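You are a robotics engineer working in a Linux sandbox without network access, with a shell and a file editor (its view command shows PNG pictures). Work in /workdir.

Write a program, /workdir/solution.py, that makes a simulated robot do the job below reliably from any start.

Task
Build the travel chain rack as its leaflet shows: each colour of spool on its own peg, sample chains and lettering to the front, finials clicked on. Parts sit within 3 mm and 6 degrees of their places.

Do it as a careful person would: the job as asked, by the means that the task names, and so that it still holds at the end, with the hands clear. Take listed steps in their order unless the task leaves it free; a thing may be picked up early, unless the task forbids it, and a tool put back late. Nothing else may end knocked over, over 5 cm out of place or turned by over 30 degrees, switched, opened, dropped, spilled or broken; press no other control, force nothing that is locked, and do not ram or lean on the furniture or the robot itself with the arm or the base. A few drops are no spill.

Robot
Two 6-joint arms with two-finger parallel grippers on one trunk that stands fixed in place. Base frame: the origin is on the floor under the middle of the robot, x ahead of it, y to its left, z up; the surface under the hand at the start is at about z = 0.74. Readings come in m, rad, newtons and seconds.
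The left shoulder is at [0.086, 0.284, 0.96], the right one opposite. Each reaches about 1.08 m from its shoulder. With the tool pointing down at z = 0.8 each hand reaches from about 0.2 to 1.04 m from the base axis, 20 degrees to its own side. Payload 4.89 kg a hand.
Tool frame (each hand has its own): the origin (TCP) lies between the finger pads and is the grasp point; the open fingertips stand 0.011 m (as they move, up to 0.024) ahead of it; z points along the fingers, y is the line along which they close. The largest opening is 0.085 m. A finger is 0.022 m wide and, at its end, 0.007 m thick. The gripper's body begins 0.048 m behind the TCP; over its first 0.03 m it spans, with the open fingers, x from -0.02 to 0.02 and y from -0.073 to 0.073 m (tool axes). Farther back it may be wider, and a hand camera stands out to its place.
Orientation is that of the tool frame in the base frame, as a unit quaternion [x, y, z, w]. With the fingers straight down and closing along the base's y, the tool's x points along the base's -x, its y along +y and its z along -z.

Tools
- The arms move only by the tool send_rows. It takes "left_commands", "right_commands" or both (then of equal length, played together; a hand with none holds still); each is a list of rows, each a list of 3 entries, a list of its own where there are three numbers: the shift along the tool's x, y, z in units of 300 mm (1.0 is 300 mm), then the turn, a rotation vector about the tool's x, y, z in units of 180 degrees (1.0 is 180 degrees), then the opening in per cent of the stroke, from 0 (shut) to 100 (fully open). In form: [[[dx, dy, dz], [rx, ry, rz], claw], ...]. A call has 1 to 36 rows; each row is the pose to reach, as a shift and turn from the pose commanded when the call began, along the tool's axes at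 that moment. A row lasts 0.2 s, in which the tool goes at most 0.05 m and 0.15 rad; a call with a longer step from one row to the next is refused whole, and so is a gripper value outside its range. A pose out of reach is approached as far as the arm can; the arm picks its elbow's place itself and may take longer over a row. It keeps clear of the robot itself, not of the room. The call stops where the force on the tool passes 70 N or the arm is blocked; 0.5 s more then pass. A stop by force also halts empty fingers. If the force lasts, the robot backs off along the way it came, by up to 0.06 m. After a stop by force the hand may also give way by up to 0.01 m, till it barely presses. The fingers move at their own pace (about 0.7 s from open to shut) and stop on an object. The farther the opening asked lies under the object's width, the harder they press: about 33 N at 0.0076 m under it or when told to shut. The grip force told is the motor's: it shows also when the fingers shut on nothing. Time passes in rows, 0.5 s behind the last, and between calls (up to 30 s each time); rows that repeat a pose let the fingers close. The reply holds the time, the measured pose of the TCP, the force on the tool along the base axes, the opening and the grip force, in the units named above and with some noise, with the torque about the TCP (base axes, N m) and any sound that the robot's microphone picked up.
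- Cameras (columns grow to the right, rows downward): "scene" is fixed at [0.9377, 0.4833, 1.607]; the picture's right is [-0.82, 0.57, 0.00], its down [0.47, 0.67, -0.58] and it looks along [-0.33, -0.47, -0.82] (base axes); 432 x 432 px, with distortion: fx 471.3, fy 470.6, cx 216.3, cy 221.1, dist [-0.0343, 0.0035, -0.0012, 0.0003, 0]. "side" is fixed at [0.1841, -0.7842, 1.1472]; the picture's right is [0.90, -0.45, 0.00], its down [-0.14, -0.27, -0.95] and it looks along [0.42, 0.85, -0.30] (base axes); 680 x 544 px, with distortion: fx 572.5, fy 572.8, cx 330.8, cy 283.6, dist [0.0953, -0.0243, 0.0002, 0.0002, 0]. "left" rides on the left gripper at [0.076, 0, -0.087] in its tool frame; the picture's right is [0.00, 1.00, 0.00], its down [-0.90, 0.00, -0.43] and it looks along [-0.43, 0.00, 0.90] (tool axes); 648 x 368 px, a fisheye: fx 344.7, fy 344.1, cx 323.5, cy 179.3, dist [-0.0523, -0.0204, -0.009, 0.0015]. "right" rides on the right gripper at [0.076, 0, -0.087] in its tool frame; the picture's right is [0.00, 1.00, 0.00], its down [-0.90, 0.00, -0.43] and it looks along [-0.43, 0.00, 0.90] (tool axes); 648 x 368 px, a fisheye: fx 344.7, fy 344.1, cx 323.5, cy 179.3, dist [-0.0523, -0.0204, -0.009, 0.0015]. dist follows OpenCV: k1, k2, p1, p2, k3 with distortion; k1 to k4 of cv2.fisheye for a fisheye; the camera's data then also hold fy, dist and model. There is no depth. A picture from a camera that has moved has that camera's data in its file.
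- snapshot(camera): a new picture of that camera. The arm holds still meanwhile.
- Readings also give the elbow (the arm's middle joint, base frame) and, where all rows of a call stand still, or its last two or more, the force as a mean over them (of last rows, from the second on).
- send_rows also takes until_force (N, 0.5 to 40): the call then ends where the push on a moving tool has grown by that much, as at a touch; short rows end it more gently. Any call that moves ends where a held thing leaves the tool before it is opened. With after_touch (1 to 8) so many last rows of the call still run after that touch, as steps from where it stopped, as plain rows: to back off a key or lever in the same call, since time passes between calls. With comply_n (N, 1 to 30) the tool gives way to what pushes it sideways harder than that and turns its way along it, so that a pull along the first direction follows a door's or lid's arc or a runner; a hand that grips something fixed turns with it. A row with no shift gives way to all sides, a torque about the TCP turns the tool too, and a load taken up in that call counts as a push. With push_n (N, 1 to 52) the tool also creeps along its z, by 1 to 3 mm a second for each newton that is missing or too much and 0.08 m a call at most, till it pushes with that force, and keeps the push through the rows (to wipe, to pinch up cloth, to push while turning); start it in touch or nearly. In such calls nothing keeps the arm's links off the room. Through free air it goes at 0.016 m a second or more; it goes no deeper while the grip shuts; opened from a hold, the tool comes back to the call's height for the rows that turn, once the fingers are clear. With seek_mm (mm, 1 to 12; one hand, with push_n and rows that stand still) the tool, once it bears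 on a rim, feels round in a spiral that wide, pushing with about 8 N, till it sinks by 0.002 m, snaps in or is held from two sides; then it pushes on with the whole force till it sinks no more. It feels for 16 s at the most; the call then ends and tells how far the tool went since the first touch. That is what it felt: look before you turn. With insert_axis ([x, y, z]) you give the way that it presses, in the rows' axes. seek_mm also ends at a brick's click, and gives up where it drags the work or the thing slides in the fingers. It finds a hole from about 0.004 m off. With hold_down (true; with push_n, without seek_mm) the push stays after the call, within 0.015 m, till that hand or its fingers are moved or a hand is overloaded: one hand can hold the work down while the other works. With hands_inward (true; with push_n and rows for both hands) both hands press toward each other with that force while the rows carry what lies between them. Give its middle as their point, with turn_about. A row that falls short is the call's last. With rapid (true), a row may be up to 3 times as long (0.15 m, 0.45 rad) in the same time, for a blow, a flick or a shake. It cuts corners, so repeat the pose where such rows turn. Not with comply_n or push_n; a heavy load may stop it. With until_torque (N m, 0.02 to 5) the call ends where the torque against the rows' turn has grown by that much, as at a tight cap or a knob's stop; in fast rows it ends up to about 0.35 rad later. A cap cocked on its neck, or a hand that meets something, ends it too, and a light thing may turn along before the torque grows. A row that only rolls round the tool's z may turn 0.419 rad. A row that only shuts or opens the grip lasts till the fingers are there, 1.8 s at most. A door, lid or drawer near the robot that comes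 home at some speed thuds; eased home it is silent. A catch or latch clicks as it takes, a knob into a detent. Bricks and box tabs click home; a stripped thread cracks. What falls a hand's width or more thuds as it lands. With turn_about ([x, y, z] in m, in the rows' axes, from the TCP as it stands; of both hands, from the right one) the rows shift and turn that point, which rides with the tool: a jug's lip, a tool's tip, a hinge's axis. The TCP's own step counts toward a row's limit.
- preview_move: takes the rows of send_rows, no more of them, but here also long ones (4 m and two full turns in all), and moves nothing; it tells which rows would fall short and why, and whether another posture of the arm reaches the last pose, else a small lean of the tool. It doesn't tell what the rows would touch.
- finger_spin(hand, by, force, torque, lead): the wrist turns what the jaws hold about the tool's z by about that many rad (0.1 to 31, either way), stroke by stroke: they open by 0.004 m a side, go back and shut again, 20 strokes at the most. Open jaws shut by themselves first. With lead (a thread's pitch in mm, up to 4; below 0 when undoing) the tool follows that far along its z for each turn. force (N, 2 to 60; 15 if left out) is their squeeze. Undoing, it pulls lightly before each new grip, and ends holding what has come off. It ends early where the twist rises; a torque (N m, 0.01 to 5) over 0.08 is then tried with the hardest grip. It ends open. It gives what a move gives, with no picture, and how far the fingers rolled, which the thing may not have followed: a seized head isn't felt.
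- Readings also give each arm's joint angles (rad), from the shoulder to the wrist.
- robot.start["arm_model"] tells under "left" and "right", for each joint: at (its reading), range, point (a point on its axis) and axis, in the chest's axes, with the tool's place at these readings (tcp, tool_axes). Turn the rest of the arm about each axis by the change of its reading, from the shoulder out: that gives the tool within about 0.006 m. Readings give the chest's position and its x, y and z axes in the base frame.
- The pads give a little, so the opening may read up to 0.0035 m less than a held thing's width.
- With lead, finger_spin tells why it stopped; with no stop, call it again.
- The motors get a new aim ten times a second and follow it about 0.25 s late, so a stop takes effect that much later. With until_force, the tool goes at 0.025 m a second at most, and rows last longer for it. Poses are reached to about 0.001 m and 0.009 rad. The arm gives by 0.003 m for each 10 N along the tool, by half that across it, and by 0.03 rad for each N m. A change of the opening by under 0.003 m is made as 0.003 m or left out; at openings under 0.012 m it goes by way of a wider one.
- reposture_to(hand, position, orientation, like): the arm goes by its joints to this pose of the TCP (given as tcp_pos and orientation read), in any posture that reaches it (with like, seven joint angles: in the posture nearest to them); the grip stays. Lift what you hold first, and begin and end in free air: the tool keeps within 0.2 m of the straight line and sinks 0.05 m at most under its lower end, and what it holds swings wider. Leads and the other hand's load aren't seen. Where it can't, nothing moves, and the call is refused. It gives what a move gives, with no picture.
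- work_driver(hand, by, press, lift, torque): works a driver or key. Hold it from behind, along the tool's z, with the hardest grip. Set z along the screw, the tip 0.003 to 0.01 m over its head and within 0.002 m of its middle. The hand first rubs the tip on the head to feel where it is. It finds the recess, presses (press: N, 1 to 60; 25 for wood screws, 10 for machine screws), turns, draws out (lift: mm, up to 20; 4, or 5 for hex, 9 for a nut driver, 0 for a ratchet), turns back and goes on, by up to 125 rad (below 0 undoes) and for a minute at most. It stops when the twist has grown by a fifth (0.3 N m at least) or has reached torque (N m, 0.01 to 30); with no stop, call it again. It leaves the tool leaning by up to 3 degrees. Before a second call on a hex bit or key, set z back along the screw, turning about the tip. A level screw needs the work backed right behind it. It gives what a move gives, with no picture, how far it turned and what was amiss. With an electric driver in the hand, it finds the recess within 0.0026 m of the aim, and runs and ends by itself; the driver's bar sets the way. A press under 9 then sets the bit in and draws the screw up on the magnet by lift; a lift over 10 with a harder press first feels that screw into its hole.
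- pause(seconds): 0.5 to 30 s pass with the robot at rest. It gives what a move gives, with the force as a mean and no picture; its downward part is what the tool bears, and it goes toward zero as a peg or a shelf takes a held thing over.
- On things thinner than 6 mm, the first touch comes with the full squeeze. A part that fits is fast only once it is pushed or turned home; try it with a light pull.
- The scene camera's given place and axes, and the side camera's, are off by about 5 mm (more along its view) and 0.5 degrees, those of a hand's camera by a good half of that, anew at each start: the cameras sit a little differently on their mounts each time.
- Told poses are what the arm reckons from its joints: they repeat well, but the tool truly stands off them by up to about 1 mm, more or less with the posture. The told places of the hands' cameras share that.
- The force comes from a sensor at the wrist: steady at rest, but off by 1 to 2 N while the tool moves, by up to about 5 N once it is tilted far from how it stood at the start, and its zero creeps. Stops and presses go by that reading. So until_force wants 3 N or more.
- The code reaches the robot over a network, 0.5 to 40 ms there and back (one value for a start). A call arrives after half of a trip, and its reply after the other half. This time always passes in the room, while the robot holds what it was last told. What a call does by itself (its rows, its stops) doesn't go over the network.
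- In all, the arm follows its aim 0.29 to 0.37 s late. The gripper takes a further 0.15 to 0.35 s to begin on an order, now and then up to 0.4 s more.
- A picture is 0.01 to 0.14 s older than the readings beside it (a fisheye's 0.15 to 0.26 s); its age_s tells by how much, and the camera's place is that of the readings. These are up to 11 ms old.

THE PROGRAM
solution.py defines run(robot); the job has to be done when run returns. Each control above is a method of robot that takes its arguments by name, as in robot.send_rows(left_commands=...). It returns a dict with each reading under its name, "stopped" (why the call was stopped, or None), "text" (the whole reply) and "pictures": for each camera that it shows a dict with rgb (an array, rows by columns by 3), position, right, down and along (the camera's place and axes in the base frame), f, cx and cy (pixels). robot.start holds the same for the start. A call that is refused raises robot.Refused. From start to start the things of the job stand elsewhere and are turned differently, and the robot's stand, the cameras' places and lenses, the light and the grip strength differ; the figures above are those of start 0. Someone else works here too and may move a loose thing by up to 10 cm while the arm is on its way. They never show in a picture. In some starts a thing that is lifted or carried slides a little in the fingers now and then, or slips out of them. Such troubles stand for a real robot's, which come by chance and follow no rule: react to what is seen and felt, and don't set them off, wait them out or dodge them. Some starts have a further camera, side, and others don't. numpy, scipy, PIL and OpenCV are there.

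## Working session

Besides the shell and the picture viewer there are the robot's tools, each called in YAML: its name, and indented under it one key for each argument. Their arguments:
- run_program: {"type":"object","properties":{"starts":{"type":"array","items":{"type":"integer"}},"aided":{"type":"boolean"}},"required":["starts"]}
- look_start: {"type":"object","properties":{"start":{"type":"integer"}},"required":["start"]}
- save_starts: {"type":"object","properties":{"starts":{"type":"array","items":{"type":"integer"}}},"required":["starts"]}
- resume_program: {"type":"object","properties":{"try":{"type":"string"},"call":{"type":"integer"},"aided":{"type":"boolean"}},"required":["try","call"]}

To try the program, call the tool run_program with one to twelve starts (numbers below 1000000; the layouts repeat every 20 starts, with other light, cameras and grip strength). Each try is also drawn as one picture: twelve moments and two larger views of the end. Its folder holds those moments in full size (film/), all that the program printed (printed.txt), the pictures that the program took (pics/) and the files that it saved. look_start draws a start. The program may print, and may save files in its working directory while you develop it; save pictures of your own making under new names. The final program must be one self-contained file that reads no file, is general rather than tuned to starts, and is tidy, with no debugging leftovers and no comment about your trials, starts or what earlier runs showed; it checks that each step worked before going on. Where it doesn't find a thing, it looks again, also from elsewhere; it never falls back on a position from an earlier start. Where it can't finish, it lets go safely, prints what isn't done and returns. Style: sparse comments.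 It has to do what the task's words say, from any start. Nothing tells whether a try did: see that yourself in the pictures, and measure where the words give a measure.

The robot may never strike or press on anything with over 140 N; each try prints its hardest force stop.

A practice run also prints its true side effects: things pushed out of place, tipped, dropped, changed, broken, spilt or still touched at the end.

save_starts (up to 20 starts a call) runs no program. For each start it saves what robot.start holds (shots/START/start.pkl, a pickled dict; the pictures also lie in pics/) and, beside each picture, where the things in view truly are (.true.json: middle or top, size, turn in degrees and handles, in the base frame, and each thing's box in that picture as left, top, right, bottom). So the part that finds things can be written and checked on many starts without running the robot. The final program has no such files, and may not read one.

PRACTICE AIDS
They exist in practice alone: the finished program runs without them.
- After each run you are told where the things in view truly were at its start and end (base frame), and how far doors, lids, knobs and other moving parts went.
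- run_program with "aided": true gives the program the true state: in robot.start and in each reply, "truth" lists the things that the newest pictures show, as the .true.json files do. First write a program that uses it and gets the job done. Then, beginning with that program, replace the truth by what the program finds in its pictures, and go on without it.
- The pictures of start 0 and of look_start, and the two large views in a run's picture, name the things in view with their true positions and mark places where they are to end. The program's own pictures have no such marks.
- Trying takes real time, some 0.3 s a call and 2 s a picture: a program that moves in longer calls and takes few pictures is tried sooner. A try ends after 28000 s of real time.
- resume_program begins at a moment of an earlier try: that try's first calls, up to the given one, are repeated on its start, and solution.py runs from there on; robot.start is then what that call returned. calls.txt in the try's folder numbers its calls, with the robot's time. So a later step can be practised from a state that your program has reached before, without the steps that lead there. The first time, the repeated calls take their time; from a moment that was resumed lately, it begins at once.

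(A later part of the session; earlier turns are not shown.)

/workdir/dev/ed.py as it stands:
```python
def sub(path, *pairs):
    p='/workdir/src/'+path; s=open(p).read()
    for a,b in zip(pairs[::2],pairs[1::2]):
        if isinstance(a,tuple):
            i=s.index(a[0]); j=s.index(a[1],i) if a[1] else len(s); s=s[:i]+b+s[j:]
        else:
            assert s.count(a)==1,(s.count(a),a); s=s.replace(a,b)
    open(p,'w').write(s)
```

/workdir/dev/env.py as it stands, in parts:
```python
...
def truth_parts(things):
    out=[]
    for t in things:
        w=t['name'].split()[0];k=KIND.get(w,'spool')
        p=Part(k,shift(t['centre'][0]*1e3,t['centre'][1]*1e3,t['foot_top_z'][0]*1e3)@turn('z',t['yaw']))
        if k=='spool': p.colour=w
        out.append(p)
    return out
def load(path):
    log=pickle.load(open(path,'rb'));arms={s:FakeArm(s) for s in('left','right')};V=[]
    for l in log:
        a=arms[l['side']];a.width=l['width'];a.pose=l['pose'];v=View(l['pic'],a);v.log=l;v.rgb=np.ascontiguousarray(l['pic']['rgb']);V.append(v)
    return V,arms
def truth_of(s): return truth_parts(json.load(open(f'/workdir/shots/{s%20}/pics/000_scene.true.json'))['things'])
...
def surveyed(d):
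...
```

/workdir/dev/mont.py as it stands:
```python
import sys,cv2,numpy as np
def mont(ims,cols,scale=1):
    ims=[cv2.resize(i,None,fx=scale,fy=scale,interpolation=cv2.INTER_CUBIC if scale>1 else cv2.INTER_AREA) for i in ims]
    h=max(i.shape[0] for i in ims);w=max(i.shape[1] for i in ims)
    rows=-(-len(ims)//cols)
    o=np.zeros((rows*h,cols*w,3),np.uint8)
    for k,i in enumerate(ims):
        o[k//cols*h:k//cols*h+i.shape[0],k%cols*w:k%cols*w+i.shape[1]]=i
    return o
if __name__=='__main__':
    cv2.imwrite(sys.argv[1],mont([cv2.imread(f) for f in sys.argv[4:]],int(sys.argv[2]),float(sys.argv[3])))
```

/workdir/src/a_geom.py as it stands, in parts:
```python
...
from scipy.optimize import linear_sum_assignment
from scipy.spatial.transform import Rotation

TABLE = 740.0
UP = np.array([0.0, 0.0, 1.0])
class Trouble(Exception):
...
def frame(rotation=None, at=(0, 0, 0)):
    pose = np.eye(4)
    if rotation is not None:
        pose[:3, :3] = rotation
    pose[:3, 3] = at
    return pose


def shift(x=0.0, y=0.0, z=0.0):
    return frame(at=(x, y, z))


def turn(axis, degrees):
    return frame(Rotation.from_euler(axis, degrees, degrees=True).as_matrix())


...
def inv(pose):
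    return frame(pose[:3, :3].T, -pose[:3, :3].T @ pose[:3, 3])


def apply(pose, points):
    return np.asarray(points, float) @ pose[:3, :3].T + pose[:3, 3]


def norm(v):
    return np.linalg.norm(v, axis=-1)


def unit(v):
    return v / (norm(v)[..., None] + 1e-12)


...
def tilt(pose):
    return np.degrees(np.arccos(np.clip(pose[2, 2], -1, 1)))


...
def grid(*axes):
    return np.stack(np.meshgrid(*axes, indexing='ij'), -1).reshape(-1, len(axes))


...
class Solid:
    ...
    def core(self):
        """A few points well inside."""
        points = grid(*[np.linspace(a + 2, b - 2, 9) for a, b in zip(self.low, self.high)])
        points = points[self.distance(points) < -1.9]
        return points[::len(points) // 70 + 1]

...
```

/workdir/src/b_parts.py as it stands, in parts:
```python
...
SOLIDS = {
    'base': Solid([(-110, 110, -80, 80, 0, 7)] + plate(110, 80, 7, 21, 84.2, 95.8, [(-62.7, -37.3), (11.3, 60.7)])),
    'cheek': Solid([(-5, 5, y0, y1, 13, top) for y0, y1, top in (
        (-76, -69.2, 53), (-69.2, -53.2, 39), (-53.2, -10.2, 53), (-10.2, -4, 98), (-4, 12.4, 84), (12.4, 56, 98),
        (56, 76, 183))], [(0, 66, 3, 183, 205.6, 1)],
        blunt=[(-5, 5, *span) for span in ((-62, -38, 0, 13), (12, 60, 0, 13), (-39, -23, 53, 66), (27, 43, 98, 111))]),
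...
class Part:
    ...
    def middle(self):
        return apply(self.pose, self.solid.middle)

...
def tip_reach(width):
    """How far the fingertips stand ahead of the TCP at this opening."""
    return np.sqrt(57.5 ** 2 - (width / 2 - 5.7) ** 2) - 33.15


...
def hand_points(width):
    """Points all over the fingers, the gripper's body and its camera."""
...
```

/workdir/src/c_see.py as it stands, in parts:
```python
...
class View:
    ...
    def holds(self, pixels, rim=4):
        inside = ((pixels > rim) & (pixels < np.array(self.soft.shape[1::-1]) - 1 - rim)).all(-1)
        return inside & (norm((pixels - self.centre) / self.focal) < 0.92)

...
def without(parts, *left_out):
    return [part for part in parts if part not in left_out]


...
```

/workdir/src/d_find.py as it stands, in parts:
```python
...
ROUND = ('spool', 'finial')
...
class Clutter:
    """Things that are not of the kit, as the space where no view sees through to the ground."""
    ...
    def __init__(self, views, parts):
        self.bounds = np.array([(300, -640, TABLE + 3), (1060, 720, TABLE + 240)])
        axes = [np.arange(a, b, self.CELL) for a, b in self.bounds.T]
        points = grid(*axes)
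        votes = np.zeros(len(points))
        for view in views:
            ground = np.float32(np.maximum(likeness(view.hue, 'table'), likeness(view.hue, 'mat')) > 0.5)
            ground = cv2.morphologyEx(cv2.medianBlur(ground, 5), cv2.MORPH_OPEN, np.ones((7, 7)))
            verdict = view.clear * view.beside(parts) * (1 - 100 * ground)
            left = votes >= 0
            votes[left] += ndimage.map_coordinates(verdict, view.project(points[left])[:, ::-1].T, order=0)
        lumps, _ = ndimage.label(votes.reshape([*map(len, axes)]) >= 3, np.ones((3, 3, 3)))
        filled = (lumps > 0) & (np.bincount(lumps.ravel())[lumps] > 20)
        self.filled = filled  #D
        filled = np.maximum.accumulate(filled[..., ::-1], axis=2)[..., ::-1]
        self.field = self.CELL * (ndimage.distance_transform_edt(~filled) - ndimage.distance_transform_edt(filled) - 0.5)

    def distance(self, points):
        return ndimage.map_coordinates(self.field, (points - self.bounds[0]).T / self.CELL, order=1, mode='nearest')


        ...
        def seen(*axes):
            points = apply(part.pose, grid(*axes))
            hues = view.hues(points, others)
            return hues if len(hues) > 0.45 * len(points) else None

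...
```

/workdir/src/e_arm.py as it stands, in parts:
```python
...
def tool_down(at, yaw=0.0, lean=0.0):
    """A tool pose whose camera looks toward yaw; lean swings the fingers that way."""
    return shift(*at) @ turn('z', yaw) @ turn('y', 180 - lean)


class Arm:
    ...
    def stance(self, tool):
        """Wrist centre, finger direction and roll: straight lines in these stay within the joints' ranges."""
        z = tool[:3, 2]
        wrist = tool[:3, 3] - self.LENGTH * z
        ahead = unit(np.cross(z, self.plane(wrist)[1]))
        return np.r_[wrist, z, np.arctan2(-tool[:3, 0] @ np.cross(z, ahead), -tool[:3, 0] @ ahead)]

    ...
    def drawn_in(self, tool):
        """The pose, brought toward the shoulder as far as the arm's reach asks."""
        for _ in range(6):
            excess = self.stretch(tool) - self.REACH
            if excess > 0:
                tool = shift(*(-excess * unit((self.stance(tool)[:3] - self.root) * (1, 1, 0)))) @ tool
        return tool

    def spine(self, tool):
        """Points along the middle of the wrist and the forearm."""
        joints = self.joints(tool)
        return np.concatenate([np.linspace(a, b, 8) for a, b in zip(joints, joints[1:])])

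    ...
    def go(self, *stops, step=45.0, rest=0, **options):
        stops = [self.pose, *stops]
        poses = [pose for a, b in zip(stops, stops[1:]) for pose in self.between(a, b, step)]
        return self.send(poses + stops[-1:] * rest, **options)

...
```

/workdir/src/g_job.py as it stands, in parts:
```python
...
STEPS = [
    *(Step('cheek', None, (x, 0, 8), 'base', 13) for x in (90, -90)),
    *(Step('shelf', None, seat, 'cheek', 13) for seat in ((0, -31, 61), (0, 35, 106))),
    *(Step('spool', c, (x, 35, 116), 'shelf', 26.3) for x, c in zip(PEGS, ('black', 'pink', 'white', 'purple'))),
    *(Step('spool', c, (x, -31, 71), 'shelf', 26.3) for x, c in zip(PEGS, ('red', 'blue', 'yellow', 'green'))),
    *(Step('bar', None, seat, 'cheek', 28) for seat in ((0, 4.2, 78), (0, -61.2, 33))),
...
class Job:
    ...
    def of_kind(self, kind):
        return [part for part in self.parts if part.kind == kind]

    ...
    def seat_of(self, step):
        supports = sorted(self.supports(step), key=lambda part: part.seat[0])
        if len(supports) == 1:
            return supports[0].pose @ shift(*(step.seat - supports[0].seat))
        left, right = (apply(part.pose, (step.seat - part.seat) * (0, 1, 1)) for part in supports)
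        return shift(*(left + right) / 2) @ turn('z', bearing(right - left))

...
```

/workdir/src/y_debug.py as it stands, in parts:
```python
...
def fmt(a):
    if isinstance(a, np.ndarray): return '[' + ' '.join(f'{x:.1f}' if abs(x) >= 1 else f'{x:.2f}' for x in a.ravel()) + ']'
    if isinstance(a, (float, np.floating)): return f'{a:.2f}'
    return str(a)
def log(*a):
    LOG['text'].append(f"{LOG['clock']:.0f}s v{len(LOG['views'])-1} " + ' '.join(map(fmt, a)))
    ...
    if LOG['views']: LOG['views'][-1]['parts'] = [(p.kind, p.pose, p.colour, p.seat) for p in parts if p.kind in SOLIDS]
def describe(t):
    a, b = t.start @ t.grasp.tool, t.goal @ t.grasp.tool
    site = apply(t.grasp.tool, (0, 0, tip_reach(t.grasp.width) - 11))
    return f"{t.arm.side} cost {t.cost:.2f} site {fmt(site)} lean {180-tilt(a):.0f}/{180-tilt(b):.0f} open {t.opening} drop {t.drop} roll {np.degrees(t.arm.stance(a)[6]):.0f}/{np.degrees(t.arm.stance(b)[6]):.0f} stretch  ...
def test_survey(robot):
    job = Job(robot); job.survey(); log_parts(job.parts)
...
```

View /workdir/v/a.png

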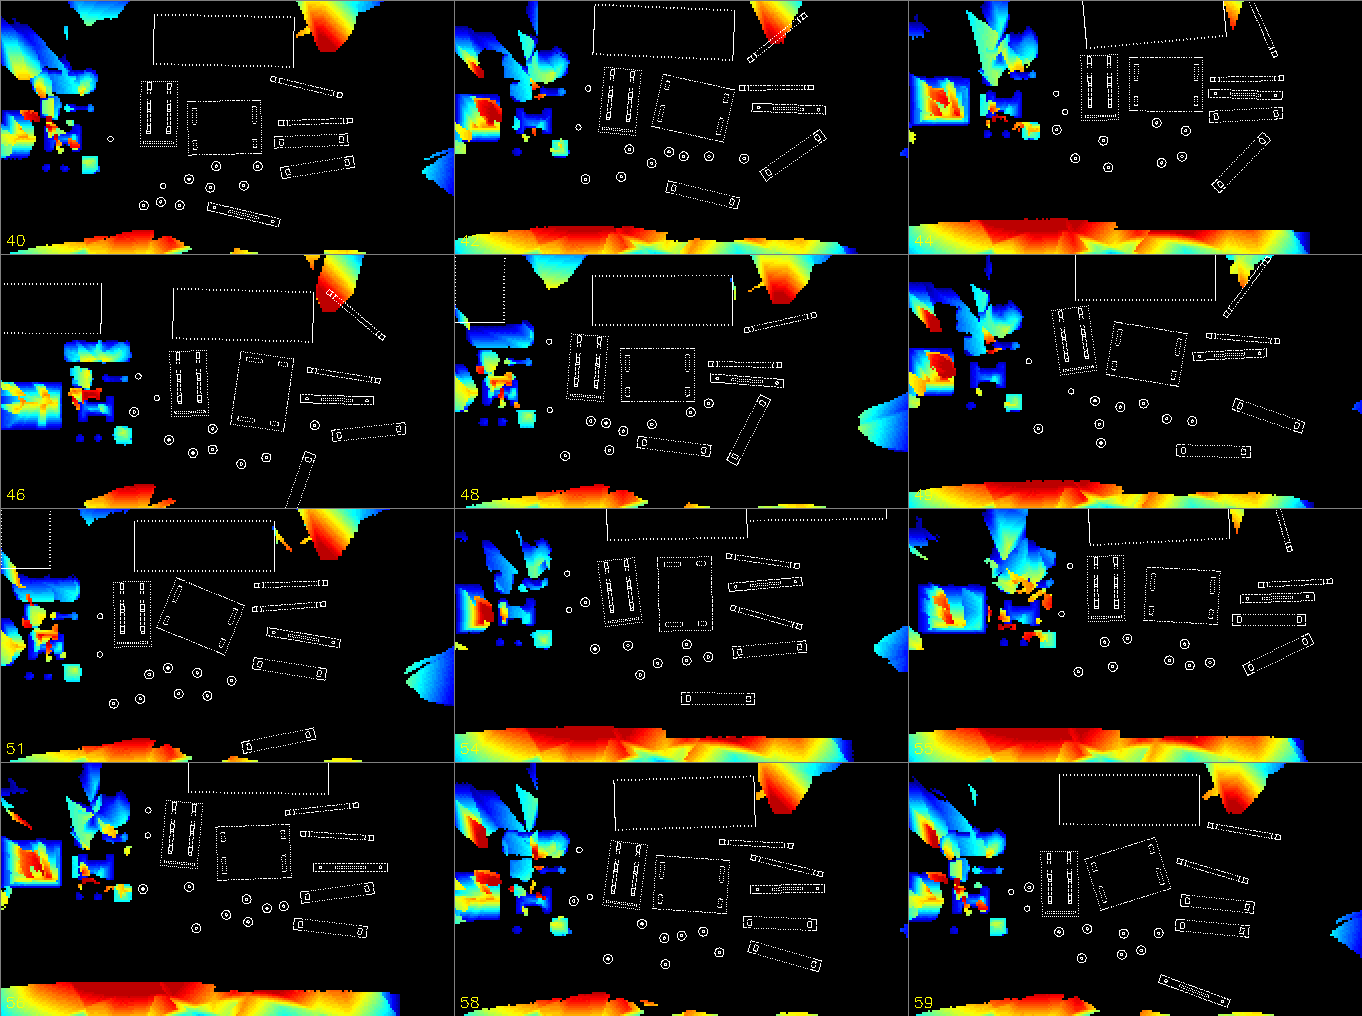

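```bash
cd /workdir && export OMP_NUM_THREADS=1 && grep -h 'easel' runs/011*/log.txt | awk '{printf "%s %s:%s, ", $5,$6, $(NF-1)}'; cat > src/f_plan.py <<'E'
# ---------------------------------------------------------------- planning

# kind: width, the part's axis that the fingers close along, places for the pads 11 mm behind their tips
SITES = {
    'cheek': (10, 0, grid([0], (-45, -35, -25, -15, -5, 10, 25, 40), (42, 65, 75, 88))),
    'shelf': (34, 1, grid(range(-60, 61, 20), [0], (12.8, 15.3, 17))),
    'rail': (24, 1, grid(range(-60, 61, 20), [0], (13.3, 15.8, 17.5))),
    'bar': (14, 1, grid((-40, 0, 40), [0], (42, 48, 51, 54))),
    'spool': (27, 1, grid([0], [0], (28, 35, 41))),
    'finial': (16, 1, grid([0], [0], (14, 16.3, 17.8))),
    'sign': (5, 1, grid((-25, -15, 0, 15, 25), [0], (38, 45))),
}
LEANS = (0, -10, 10, -20, 20, -30, 30, -45, 45)
EASE = 6.0
Grasp = namedtuple('Grasp', 'cost tool width')
# a hand at a part's pose: how wide it opens there, and from how high it lets go
Hold = namedtuple('Hold', 'cost arm grasp pose opening drop')


def twins(kind):
    """Turns that leave a part as it was."""
    angles = range(0, 360, 15) if kind in ROUND else (0, 180) if kind in ('shelf', 'rail') else (0,)
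    return [turn('z', angle) for angle in angles]


def backed(tool, distance):
    """The tool drawn upward, in the plane of its pads."""
    return shift(*distance * unit(UP - tool[2, 1] * tool[:3, 1])) @ tool


def rated(kind, tool, width, cost):
    """The grasp in a list, if both pads bear on the part and nothing else of the hand touches it."""
    solid, tip = SOLIDS[kind], tip_reach(width)
    pad = grid(np.linspace(-10, 10, 11), [width / 2 - 1.5], tip - np.arange(0.5, 24))
    touch = (solid.distance(apply(tool, [pad, pad * (1, -1, 1)])) < 0).all(0).mean() * (2 if kind in ROUND else 1)
    if touch < 0.12 or solid.distance(apply(tool, hand_points(width + 12))).min() < 5:
        return []
    lever = apply(inv(tool), solid.core.mean(0))[0]
    return [Grasp(cost + 0.8 * (1 - touch) + 30 * max(0, 0.25 - touch) + (lever / 55) ** 2, tool, width)]


@lru_cache(None)
def grasps(kind):
    """Poses of the tool in the frame of an upright part, the soundest first."""
    width, axis, sites = SITES[kind]
    found = []
    for site, flip, lean in itertools.product(sites, (0,) if kind in ROUND else (0, 180), LEANS):
        tool = tool_down(site, flip + 90 * (axis == 0), lean) @ shift(z=11 - tip_reach(width))
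        cost = abs(lean) / 20
        if kind in ROUND and abs(lean) == 45:
            # the fingertips keep within the part's girth, so that it can also be taken lying
            tool = shift(np.sign(lean) * (width / 2 - 16.3)) @ tool
        if SOLIDS[kind].high[0] > 100:
            # with one end under the camera, a slide along the part shows
            cost += (1.5 if kind == 'bar' else 0.3) * max(0, 1 - site @ tool[:3, 0] / 30)
        found += rated(kind, tool, width, cost)
    return sorted(found, key=lambda grasp: grasp.cost)


@lru_cache(None)
def odd_grasps(kind):
    """Grasps from all sides, for a part that has fallen over."""
    found = []
    for axes, x in itertools.product(Rotation.create_group('O').as_matrix(), np.arange(-150, 151, 12.5)):
        skin = SOLIDS[kind].skin @ axes
        strip = skin[np.abs(skin[:, 0] - x) < 11.9]
        if len(strip) and np.ptp(strip[:, 1]) < 60:
            low, high = strip.min(0), strip.max(0)
            width = round(high[1] - low[1])
            for lean in (0, -20, 20, -45, 45):
                depth = min(high[2] - 0.8 - 11 * abs(np.sin(np.radians(lean))), low[2] + 20)
                tip = frame(axes) @ shift(x, (low[1] + high[1]) / 2, depth) @ turn('y', lean)
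                found += rated(kind, tip @ shift(z=-tip_reach(width)), width, abs(lean) / 20)
    return found


def clearance(points, parts, enough):
    least, low, high = enough, points.min(0), points.max(0)
    for part in parts:
        a, b = part.bounds + ((-max(least, 0),), (max(least, 0),))
        if (a < high).all() and (b > low).all():
            near = points[((points > a) & (points < b)).all(1)]
            if len(near):
                least = min(least, part.distance(near).min())
    return least


def room(arm, tool, points, parts, enough):
    """How far the arm, and the points that ride on its tool, stay from the parts."""
    return min(clearance(apply(tool, points), parts, enough),
               clearance(arm.spine(tool), parts, enough + arm.GIRTH) - arm.GIRTH)


def strain(arm, tool):
    """The cost of a posture."""
    if tool[2, 2] > -0.55:
        return np.inf
    roll, stretch = abs(np.degrees(arm.stance(tool)[6])), arm.stretch(shift(z=45) @ tool)
    if max(stretch, arm.stretch(tool)) > arm.REACH or stretch < 260 or roll > 168:
        return np.inf
    return max(0, stretch - 760) / 80 + 0.3 * (roll / 168) ** 2


class Planner:
    """Finds holds and routes among the parts and the clutter; the first arm is preferred."""

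    def __init__(self, arms, parts, clutter):
        self.arms, self.parts, self.clutter = arms, parts, clutter

    def crowding(self, arm, tool, opening):
        """The cost of how near the hand comes to things, at the pose and on its way up."""
        points = hand_points(opening)
        if apply(tool, points)[:, 2].min() < TABLE + 0.3 or arm.spine(tool)[:, 2].min() < TABLE + arm.GIRTH + 8:
            return np.inf
        least = 10.0
        for lift in (0, 20, 45):
            least = room(arm, backed(tool, lift), points, self.parts, least)
            if least < 0.3:
                return np.inf
        return 1.5 * (1 - least / 10) ** 3 + 4 * (1 - room(arm, tool, points, [self.clutter], 25) / 25) ** 2

    def hold(self, arm, grasp, poses, limit, eases=(22, 14, 8), drops=(0,)):
        """The cheapest hold under the limit at one of the part's poses, if there is one."""
        best = None
        options = [(strain(arm, pose @ grasp.tool), pose) for pose in poses]
        for cost, pose in sorted(options, key=lambda option: option[0]):
            for (k, ease), drop in itertools.product(enumerate(eases), drops):
                total = cost + 0.1 * k + 0.06 * drop
                if total < limit:
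                    total += self.crowding(arm, shift(z=drop) @ pose @ grasp.tool, grasp.width + ease)
                    if total < limit:
                        best, limit = Hold(total, arm, grasp, pose, grasp.width + ease, drop), total
        return best

    def placing(self, arm, grasp, part, goals, limit):
        return self.hold(arm, grasp, goals, limit, (EASE,), range(0, 16, 3) if part.kind == 'bar' else (0,))

    def transfer(self, part, goals, limit=9.0):
        """The holds that take the part to one of the goals in one go."""
        best, starts = None, [part.pose]
        if part.kind == 'spool':
            starts.append(part.pose @ shift(z=43) @ turn('x', 180))
        if part.kind in ROUND:
            starts = [start @ twin for start in starts for twin in twins(part.kind)]
        for grasp, (k, arm) in itertools.product(grasps(part.kind), enumerate(self.arms)):
            spare = limit - grasp.cost - 0.25 * k
            if spare > 0 and sum(min(strain(arm, p @ grasp.tool) for p in poses) for poses in (starts, goals)) < spare:
                taking = self.hold(arm, grasp, starts, spare)
                placing = taking and self.placing(arm, grasp, part, goals, spare - taking.cost)
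                if placing:
                    best, limit = [taking, placing], limit - spare + taking.cost + placing.cost - 0.03
        return best

    def handover(self, part, goals):
        """The holds that take the part to one of the goals by way of both hands."""
        pairs = []
        for giver, taker in (self.arms, self.arms[::-1]) if part.kind not in ROUND else ():
            takings = [self.hold(giver, grasp, [part.pose], 9) for grasp in odd_grasps(part.kind)]
            placings = [self.placing(taker, grasp, part, goals, 9) for grasp in grasps(part.kind) if any(takings)]
            pairs += itertools.product(filter(None, takings), filter(None, placings))
        for taking, placing in sorted(pairs, key=plan_cost):
            meeting = self.meeting(taking, placing)
            if meeting is not None:
                return [taking, placing._replace(pose=meeting, opening=placing.grasp.width + 22), placing]
        return None

    @staticmethod
    def meeting(taking, placing):
        """A pose of the part in the air at which both hands can hold it, each from its own side."""
        a, b = taking.grasp.tool, placing.grasp.tool
        if not -0.35 < a[:3, 2] @ b[:3, 2] < 0.45:
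            return None
        giver = cKDTree(apply(a, hand_points(taking.grasp.width + 14)))
        if min(giver.query(apply(b @ shift(z=z), hand_points(placing.grasp.width + 22)), distance_upper_bound=20)[0].min()
               for z in (0, -30)) < 10:
            return None
        up, left = -unit(a[:3, 2] + b[:3, 2]), unit(b[:3, 2] - a[:3, 2]) * taking.arm.outward
        between = frame(np.array([np.cross(left, up), left, up]).T, (a + b)[:3, 3] / 2)
        for yaw in (0, -25, 25):
            pose = shift(480, 0, 1120) @ turn('z', yaw) @ inv(between)
            if strain(taking.arm, pose @ a) + strain(placing.arm, pose @ b) < np.inf:
                return pose
        return None

    def clearings(self, part):
        """Upright poses on free pieces of the table that both arms reach."""
        def cost(pose):
            free = clearance(apply(pose, part.solid.core), [*self.parts, self.clutter], 70)
            return norm(pose[:2, 3] - (520, 0)) / 25 - free

        yaws = (0,) if part.kind in ROUND else (0, 45, 90, 135)
        poses = [shift(x, y, TABLE) @ turn('z', yaw) for x, y, yaw in grid(range(400, 701, 40), range(-480, 361, 40), yaws)]
        flips = twins(part.kind if part.kind in ROUND else 'rail')
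        return [pose @ flip for pose in sorted(poses, key=cost)[:3] for flip in flips]

    def lift_needed(self, tool, points, margin):
        arm = self.arms[0]
        for lift in range(0, 450, 10):
            if room(arm, arm.drawn_in(shift(z=lift) @ tool), points, [*self.parts, self.clutter], margin) >= margin:
                return lift
        raise Trouble('there is no way past the things on the table')

    def route(self, goal, points):
        """Poses that lead straight up, over whatever is in the way, and straight down to the goal."""
        arm = self.arms[0]
        stops = [arm.pose] + arm.between(arm.pose, goal, 35, 7.5)
        heights = []
        for k, stop in enumerate(stops):
            floor = max(0, TABLE + 25 - apply(stop, points)[:, 2].min())
            margin = min(30, 14 + 8 * min(k, len(stops) - 1 - k))
            heights.append(stop[2, 3] + floor + self.lift_needed(shift(z=floor) @ stop, points, margin))
        heights = ndimage.maximum_filter1d(heights, 3)
        heights = np.minimum(np.maximum.accumulate(heights), np.maximum.accumulate(heights[::-1])[::-1])
        raised = [shift(z=height - stop[2, 3]) @ stop for height, stop in zip(heights, stops)]
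        path = arm.between(stops[0], raised[0], 35) + raised[1:] + arm.between(raised[-1], goal, 35)
        return [arm.drawn_in(pose) for pose in path]


def plan_cost(holds):
    return sum(hold.cost + hold.grasp.cost / 2 for hold in holds)


E
cat > dev/e.py <<'E'
from ed import sub
sub('a_geom.py',"from scipy.spatial.transform","from scipy.spatial import cKDTree\nfrom scipy.spatial.transform")
sub('d_find.py',("        lumps, _ =","        self.filled"),
"""        filled = votes.reshape([*map(len, axes)]) >= 3
        feet = ndimage.binary_opening(filled[..., :2].any(2), np.ones((2, 2)))
        filled &= ndimage.binary_dilation(feet, iterations=3)[..., None]
""")
sub('y_debug.py',("def describe","def test_survey"),
'''def describe(holds):
    out = [f'cost {plan_cost(holds):.2f}']
    for h in holds:
        t = h.pose @ h.grasp.tool
        if h is not holds[-1]: out.append(h.arm.side + ' ' + fmt(apply(h.grasp.tool, (0, 0, tip_reach(h.grasp.width) - 11))))
        out.append(f"(c{h.cost:.1f} lean {180-tilt(t):.0f} open {h.opening:.0f} drop {h.drop} roll {np.degrees(h.arm.stance(t)[6]):.0f} str {h.arm.stretch(t):.0f})")
    return ' '.join(out)
''')
E
python dev/e.py; cat > dev/plan1.py <<'E'
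from env import *
# dry planning of the whole job from recorded surveys
class Rob: pass
def world(d):
    V,P=surveyed(d);r=Rob();r.start=pickle.load(open(f'shots/{int(d[9:])%20}/start.pkl','rb'));job=Job(r)
    job.parts=[p for p in P if p.kind not in('easel','leaflet') or p.middle[0]<1060];job.clutter=Clutter(V,job.parts);return job
if __name__=='__main__':
  for d in sys.argv[1:]:
    job=world(d);t0=time.time()
    for step in STEPS:
        goals=[job.seat_of(step)@t for t in twins(step.kind)]
        P=[(Planner([job.arm,*without(job.arms,job.arm)],without(job.parts,p),job.clutter).transfer(p,goals),p) for p in job.of_kind(step.kind) if p.seat is None and p.colour==step.colour]
        t,p=min(P,key=lambda x:plan_cost(x[0]) if x[0] else 99)
        if t: job.arm=t[-1].arm
        if len(sys.argv)==2 or not t or plan_cost(t)>(3.2 if p.kind=='bar' else 2): print(d[9:],p.name,describe(t) if t else None,flush=True)
        p.pose,p.seat=job.seat_of(step),np.array(step.seat,float)
    print(d[9:],'time',round(time.time()-t0))
E
python dev/plan1.py 011_start4{0,2,4,6,8,9} > /tmp/o1 & python dev/plan1.py 011_start5{1,4,5,6,8,9} >/tmp/o2; wait; cat /tmp/o1 /tmp/o2
```

```text
[939.3 50.6:0.73, [1172.8 760.4:0.50, [964.6 92.2:0.64, [1224.4 428.9:0.58, [1009.2 -17.2:0.79, [1278.5 556.8:0.41, [877.7 -7.5:0.87, [897.4 629.0:0.86, [922.4 97.7:0.71, [1065.9 643.8:0.57, [997.1 10.0:0.89, [1255.6 -21.6:0.59, [947.0 109.5:0.85, [1090.4 644.2:0.65, [1043.4 53.5:0.71, [1101.5 -364.4:0.63, [1034.4 -30.5:0.83, [1042.4 -53.9:0.69, [938.2 30.1:0.72, [1180.2 325.3:0.57, [947.7 57.3:0.74, [1190.1 357.9:0.48, 40 shelf None
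40 time 35
42 cheek None
42 finial cost 2.40 left [0.00 0.00 17.8] (c0.0 lean 30 open 38 drop 0 roll 51 str 724) (c0.5 lean 30 open 22 drop 0 roll -37 str 726)
42 time 36
44 rail cost 2.08 right [-40.0 0.00 13.3] (c0.1 lean 10 open 46 drop 0 roll -95 str 606) (c0.6 lean 10 open 30 drop 0 roll -79 str 787)
44 finial cost 2.02 right [0.00 0.00 17.8] (c0.0 lean 20 open 38 drop 0 roll -24 str 755) (c0.7 lean 20 open 22 drop 0 roll -9 str 772)
44 finial cost 3.04 right [0.00 0.00 17.8] (c0.6 lean 30 open 38 drop 0 roll 156 str 782) (c0.7 lean 30 open 22 drop 0 roll 109 str 717)
44 time 33
46 white spool cost 2.10 right [0.00 0.00 35.0] (c0.7 lean 20 open 49 drop 0 roll -63 str 748) (c0.0 lean 20 open 33 drop 0 roll 16 str 557)
46 finial cost 4.89 left [0.00 0.00 17.8] (c2.5 lean 30 open 38 drop 0 roll -101 str 567) (c0.5 lean 30 open 22 drop 0 roll 1 str 612)
46 time 47
48 finial cost 2.72 left [0.00 0.00 17.8] (c0.4 lean 30 open 38 drop 0 roll -88 str 636) (c0.5 lean 30 open 22 drop 0 roll -7 str 544)
48 finial cost 2.88 left [0.00 0.00 17.8] (c1.2 lean 20 open 38 drop 0 roll -66 str 400) (c0.3 lean 20 open 22 drop 0 roll -5 str 654)
48 time 41
49 time 21
51 finial cost 2.49 left [0.00 0.00 17.8] (c0.1 lean 30 open 38 drop 0 roll 74 str 610) (c0.6 lean 30 open 22 drop 0 roll -80 str 723)
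51 finial cost 3.51 left [-8.3 0.00 17.8] (c0.1 lean 45 open 38 drop 0 roll -35 str 356) (c0.7 lean 45 open 22 drop 0 roll 1 str 553)
51 time 53
54 cheek cost 2.60 right [0.00 -5.0 75.0] (c0.3 lean 30 open 32 drop 0 roll 24 str 778) (c0.5 lean 30 open 16 drop 0 roll -78 str 789)
54 shelf cost 7.85 left [-40.0 0.00 12.8] (c6.3 lean 10 open 56 drop 0 roll 60 str 478) (c0.0 lean 10 open 40 drop 0 roll -19 str 653)
54 finial cost 2.45 left [0.00 0.00 17.8] (c0.1 lean 30 open 38 drop 0 roll -75 str 678) (c0.5 lean 30 open 22 drop 0 roll 1 str 691)
54 time 53
55 bar None
55 finial cost 3.93 right [0.00 0.00 17.8] (c1.6 lean 30 open 38 drop 0 roll -56 str 773) (c0.5 lean 30 open 22 drop 0 roll 6 str 706)
55 finial None
55 time 29
56 cheek None
56 white spool cost 2.48 left [0.00 0.00 41.0] (c0.9 lean 20 open 49 drop 0 roll -113 str 569) (c0.0 lean 20 open 33 drop 0 roll 37 str 654)
56 finial cost 3.21 left [0.00 0.00 17.8] (c0.9 lean 30 open 38 drop 0 roll -84 str 683) (c0.5 lean 30 open 22 drop 0 roll -3 str 666)
56 finial cost 3.57 left [0.00 0.00 17.8] (c1.9 lean 20 open 38 drop 0 roll -81 str 755) (c0.3 lean 20 open 22 drop 0 roll -7 str 605)
56 time 48
58 finial cost 4.36 left [0.00 0.00 17.8] (c2.0 lean 30 open 38 drop 0 roll -96 str 654) (c0.5 lean 30 open 22 drop 0 roll 7 str 655)
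58 time 40
59 finial cost 2.39 left [0.00 0.00 17.8] (c1.4 lean 10 open 38 drop 0 roll -67 str 490) (c0.2 lean 10 open 22 drop 0 roll -2 str 544)
59 time 32
```

```bash
cd /workdir && export OMP_NUM_THREADS=1 && cat > dev/e.py <<'E'
from ed import sub
sub('d_find.py',("        filled = votes.reshape","        self.filled"),
"""        votes = votes.reshape([*map(len, axes)])
        # things need a foot, and what lies before the table's edge is the floor
        feet = ndimage.binary_opening((votes[..., :2] >= 3).any(2), np.ones((2, 2)))
        table = np.cumsum(votes[..., 0] < 0, axis=0) > 3
        filled = (votes >= 3) & ndimage.binary_dilation(feet & table, iterations=3)[..., None]
        filled[..., 0] = feet
""")
E
python dev/e.py; cat > dev/t.py <<'E'
from plan1 import *
job=world('011_start55')
for step in STEPS[:13]:
    p=min([p for p in job.of_kind(step.kind) if p.seat is None and p.colour==step.colour],key=lambda p:p.middle[0]);p.pose,p.seat=job.seat_of(step),np.array(step.seat,float)
p=[p for p in job.of_kind('bar') if p.seat is None][0];a=job.arms[1]
pl=Planner([a],without(job.parts,p),job.clutter)
for g in grasps('bar'):
    t=p.pose@g.tool
    if strain(a,t)<9: print(apply(g.tool,(0,0,13)),round(180-tilt(t)),round(g.cost,1),round(strain(a,t),1),round(pl.crowding(a,t,36),1),[(h:=pl.placing(a,g,p,[job.seat_of(s)],20)) and (round(h.cost,1),h.drop) for s in STEPS[13:14]])
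E
python dev/t.py
```

```text
[-40.06   0.    42.33] 10 1.0 0.4 0.0 [None]
[-40.06   0.    48.33] 10 1.2 0.4 0.0 [None]
[-40.06   0.    51.33] 10 1.3 0.5 0.0 [None]
[-40.06   0.    54.33] 10 1.4 0.5 0.0 [None]
[-40.11   0.    42.32] 20 1.7 0.0 0.0 [None]
[-0.11  0.   42.32] 20 1.9 0.7 0.0 [None]
[-40.11   0.    48.32] 20 2.0 0.0 0.0 [None]
[-0.11  0.   48.32] 20 2.0 0.7 0.0 [None]
[-0.11  0.   51.32] 20 2.1 0.7 0.0 [None]
[-0.17  0.   42.29] 30 2.1 0.3 0.0 [None]
[-0.11  0.   54.32] 20 2.1 0.7 0.0 [None]
[-40.11   0.    51.32] 20 2.1 0.0 0.0 [None]
[-0.17  0.   48.29] 30 2.1 0.3 0.0 [None]
[-0.17  0.   51.29] 30 2.2 0.3 0.0 [None]
[39.83  0.   42.29] 30 2.2 0.7 0.0 [None]
[-0.17  0.   54.29] 30 2.2 0.3 0.0 [None]
[-40.11   0.    54.32] 20 2.3 0.0 0.0 [None]
[-0.24  0.   42.24] 45 2.4 0.3 0.0 [None]
[39.83  0.   48.29] 30 2.5 0.7 0.0 [None]
[-40.17   0.    42.29] 30 2.6 0.0 0.0 [None]
[-0.24  0.   48.24] 45 2.6 0.3 0.0 [None]
[39.83  0.   51.29] 30 2.7 0.7 0.0 [None]
[-0.24  0.   51.24] 45 2.8 0.3 0.0 [None]
[39.83  0.   54.29] 30 2.9 0.7 0.0 [None]
[39.76  0.   42.24] 45 2.9 0.3 0.0 [None]
[-40.17   0.    48.29] 30 2.9 0.0 0.0 [None]
[-0.24  0.   54.24] 45 2.9 0.3 0.0 [None]
[-40.17   0.    51.29] 30 3.1 0.0 0.0 [None]
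[39.76  0.   48.24] 45 3.2 0.3 0.0 [None]
[-40.17   0.    54.29] 30 3.2 0.0 0.0 [None]
[-0.11  0.   42.32] 20 3.3 0.4 0.0 [None]
[39.76  0.   51.24] 45 3.4 0.3 0.0 [None]
[39.76  0.   54.24] 45 3.6 0.3 0.0 [None]
[-0.11  0.   48.32] 20 3.6 0.4 0.0 [None]
[-40.24   0.    48.24] 45 3.7 0.3 0.0 [None]
[-40.24   0.    51.24] 45 3.8 0.3 0.0 [None]
[-40.24   0.    54.24] 45 3.8 0.3 0.0 [None]
[-0.11  0.   51.32] 20 3.8 0.4 0.0 [None]
[-40.24   0.    42.24] 45 3.8 0.3 0.0 [None]
[-40.17   0.    42.29] 30 4.0 0.3 0.0 [None]
[-40.17   0.    48.29] 30 4.0 0.3 0.0 [None]
[-40.24   0.    42.24] 45 4.0 0.0 0.0 [None]
[-0.11  0.   54.32] 20 4.0 0.4 0.0 [None]
[-40.17   0.    51.29] 30 4.0 0.3 0.0 [None]
[-40.17   0.    54.29] 30 4.0 0.3 0.0 [None]
[-40.11   0.    42.32] 20 4.0 0.3 0.0 [None]
[-40.06   0.    42.33] 10 4.1 0.7 0.0 [None]
[-40.11   0.    48.32] 20 4.1 0.3 0.0 [None]
[-40.11   0.    51.32] 20 4.1 0.3 0.0 [None]
[-0.17  0.   42.29] 30 4.2 0.0 0.0 [None]
[-40.11   0.    54.32] 20 4.2 0.3 0.0 [None]
[-40.06   0.    48.33] 10 4.2 0.7 0.0 [None]
[-40.06   0.    51.33] 10 4.3 0.7 0.0 [None]
[-40.24   0.    48.24] 45 4.3 0.0 0.0 [None]
[-40.06   0.    54.33] 10 4.4 0.7 0.0 [None]
[-0.17  0.   48.29] 30 4.5 0.0 0.0 [None]
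[-40.24   0.    51.24] 45 4.6 0.0 0.0 [None]
[-0.17  0.   51.29] 30 4.7 0.0 0.0 [None]
[-40.24   0.    54.24] 45 4.8 0.0 0.0 [None]
[-0.17  0.   54.29] 30 4.9 0.0 0.0 [None]
[-0.24  0.   42.24] 45 5.4 0.0 0.0 [None]
[-0.24  0.   48.24] 45 5.8 0.0 0.0 [None]
[-0.24  0.   51.24] 45 6.1 0.0 0.0 [None]
[-0.24  0.   54.24] 45 6.3 0.0 0.0 [None]
[39.83  0.   42.29] 30 6.5 0.5 0.0 [None]
[39.83  0.   48.29] 30 7.0 0.5 0.0 [None]
[39.83  0.   51.29] 30 7.2 0.5 0.0 [None]
[39.83  0.   54.29] 30 7.4 0.5 0.0 [None]
```

```bash
cd /workdir && cat runs/010*/log.txt | grep -v '  move' | awk '/inserted/{a=1} /confirm/{k=$4; if($5=="spool"){k="spool";s=$7}else{s=$6}; key=(a?"after ":"before ") k; a=0; l[key]=l[key]" "s} END{for(k in l)print k":"l[k]}' | python -c "
import sys
for l in sorted(sys.stdin):
    k,v=l.split(':');v=sorted(v.split());print(k,len(v),v[:5],v[len(v)//2])"; grep -A12 'white spool had' runs/010_start32/log.txt | cut -c1-150 | head -3;  grep -B7 'white spool had' runs/010_start32/log.txt | cut -c1-150; cat > dev/t.py <<'E'
from env import *
for s in (20,21,23,25,27,30,32,38):
    L=pickle.load(open(f'runs/010_start{s}/log.pkl','rb'));T=truth_of(s);seen=set()
    for i,l in enumerate(L):
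        for t in l['truth'] or []:
            p=truth_parts([t])[0]
            if t['foot_top_z'][0]<.7465 and min(norm(q.middle-p.middle) for q in T if q.name==p.name)>2.5 and (p.name,*(p.middle/4).round()) not in seen:
                seen.add((p.name,*(p.middle/4).round()));print(s,i,p.name,p.middle,t['yaw'],[q.middle for q in T if q.name==p.name])
E
python dev/t.py
```

```text
after bar 10 ['0.83', '0.86', '0.90', '0.91', '0.92'] 0.93
after cheek 14 ['0.79', '0.82', '0.83', '0.88', '0.89'] 0.90
after finial 5 ['0.87', '0.87', '0.94', '0.95', '0.96'] 0.94
after rail 4 ['0.88', '0.92', '0.95', '0.95'] 0.95
after shelf 13 ['0.83', '0.85', '0.86', '0.87', '0.87'] 0.90
after sign 2 ['0.84', '0.88'] 0.88
after spool 42 ['0.78', '0.80', '0.80', '0.83', '0.83'] 0.89
before bar 10 ['0.90', '0.90', '0.95', '0.95', '0.96'] 0.96
before base 212 ['0.70', '0.74', '0.75', '0.76', '0.76'] 0.90
before cheek 133 ['0.00', '0.00', '0.00', '0.00', '0.00'] 0.85
before finial 11 ['0.87', '0.90', '0.96', '0.96', '0.99'] 0.99
before rail 9 ['0.88', '0.92', '0.97', '0.97', '0.98'] 0.98
before shelf 97 ['0.50', '0.50', '0.71', '0.73', '0.74'] 0.92
before sign 2 ['0.99', '1.00'] 1.00
before spool 44 ['0.01', '0.66', '0.76', '0.78', '0.79'] 0.86
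265s v38 TROUBLE the white spool had been moved
265s v38 == plan white spool left cost 0.03 site [0.00 0.00 28.0] lean 0/0 open 49 drop 0 roll -1/6 stretch 291/631
268s v38    move 123 l 11 [465.1 384.7 825.4] err [-0.35 0.33 -0.45] F [0.60 -0.12 -0.54] w 48.80  
250s v34 == plan white spool left cost 0.03 site [0.00 0.00 28.0] lean 0/0 open 49 drop 0 roll 5/6 stretch 301/631
254s v34    move 115 l 17 [463.6 316.9 825.8] err [-0.62 -0.86 -0.05] F [0.41 -0.15 -0.58] w 48.80  
254s v35 confirm white spool 1 0.01 1 [-1.7 -0.13 0.00 -0.00 -0.00 0.00]
257s v35    move 117 l 11 [463.2 317.9 1019.1] err [-1.0 0.14 -0.93] F [-0.27 -0.14 -0.64] w 48.80  
260s v36    move 119 l 12 [464.0 317.4 1019.6] err [-0.22 -0.36 -0.43] F [0.23 0.05 -0.41] w 48.80  
265s v37    move 121 l 19 [463.8 318.2 1020.4] err [-0.42 0.44 0.37] F [-0.34 -0.75 -0.61] w 48.80  
265s v38 relocated white spool [464.2 317.8 761.5] [465.4 384.4 761.5] 0.94
265s v38 TROUBLE the white spool had been moved
23 68 rail [ 634. -286.  747.] 48.0 [array([ 623., -335.,  747.])]
32 35 white spool [466.  384.  761.5] 87.0 [array([465. , 317. , 761.5])]
```

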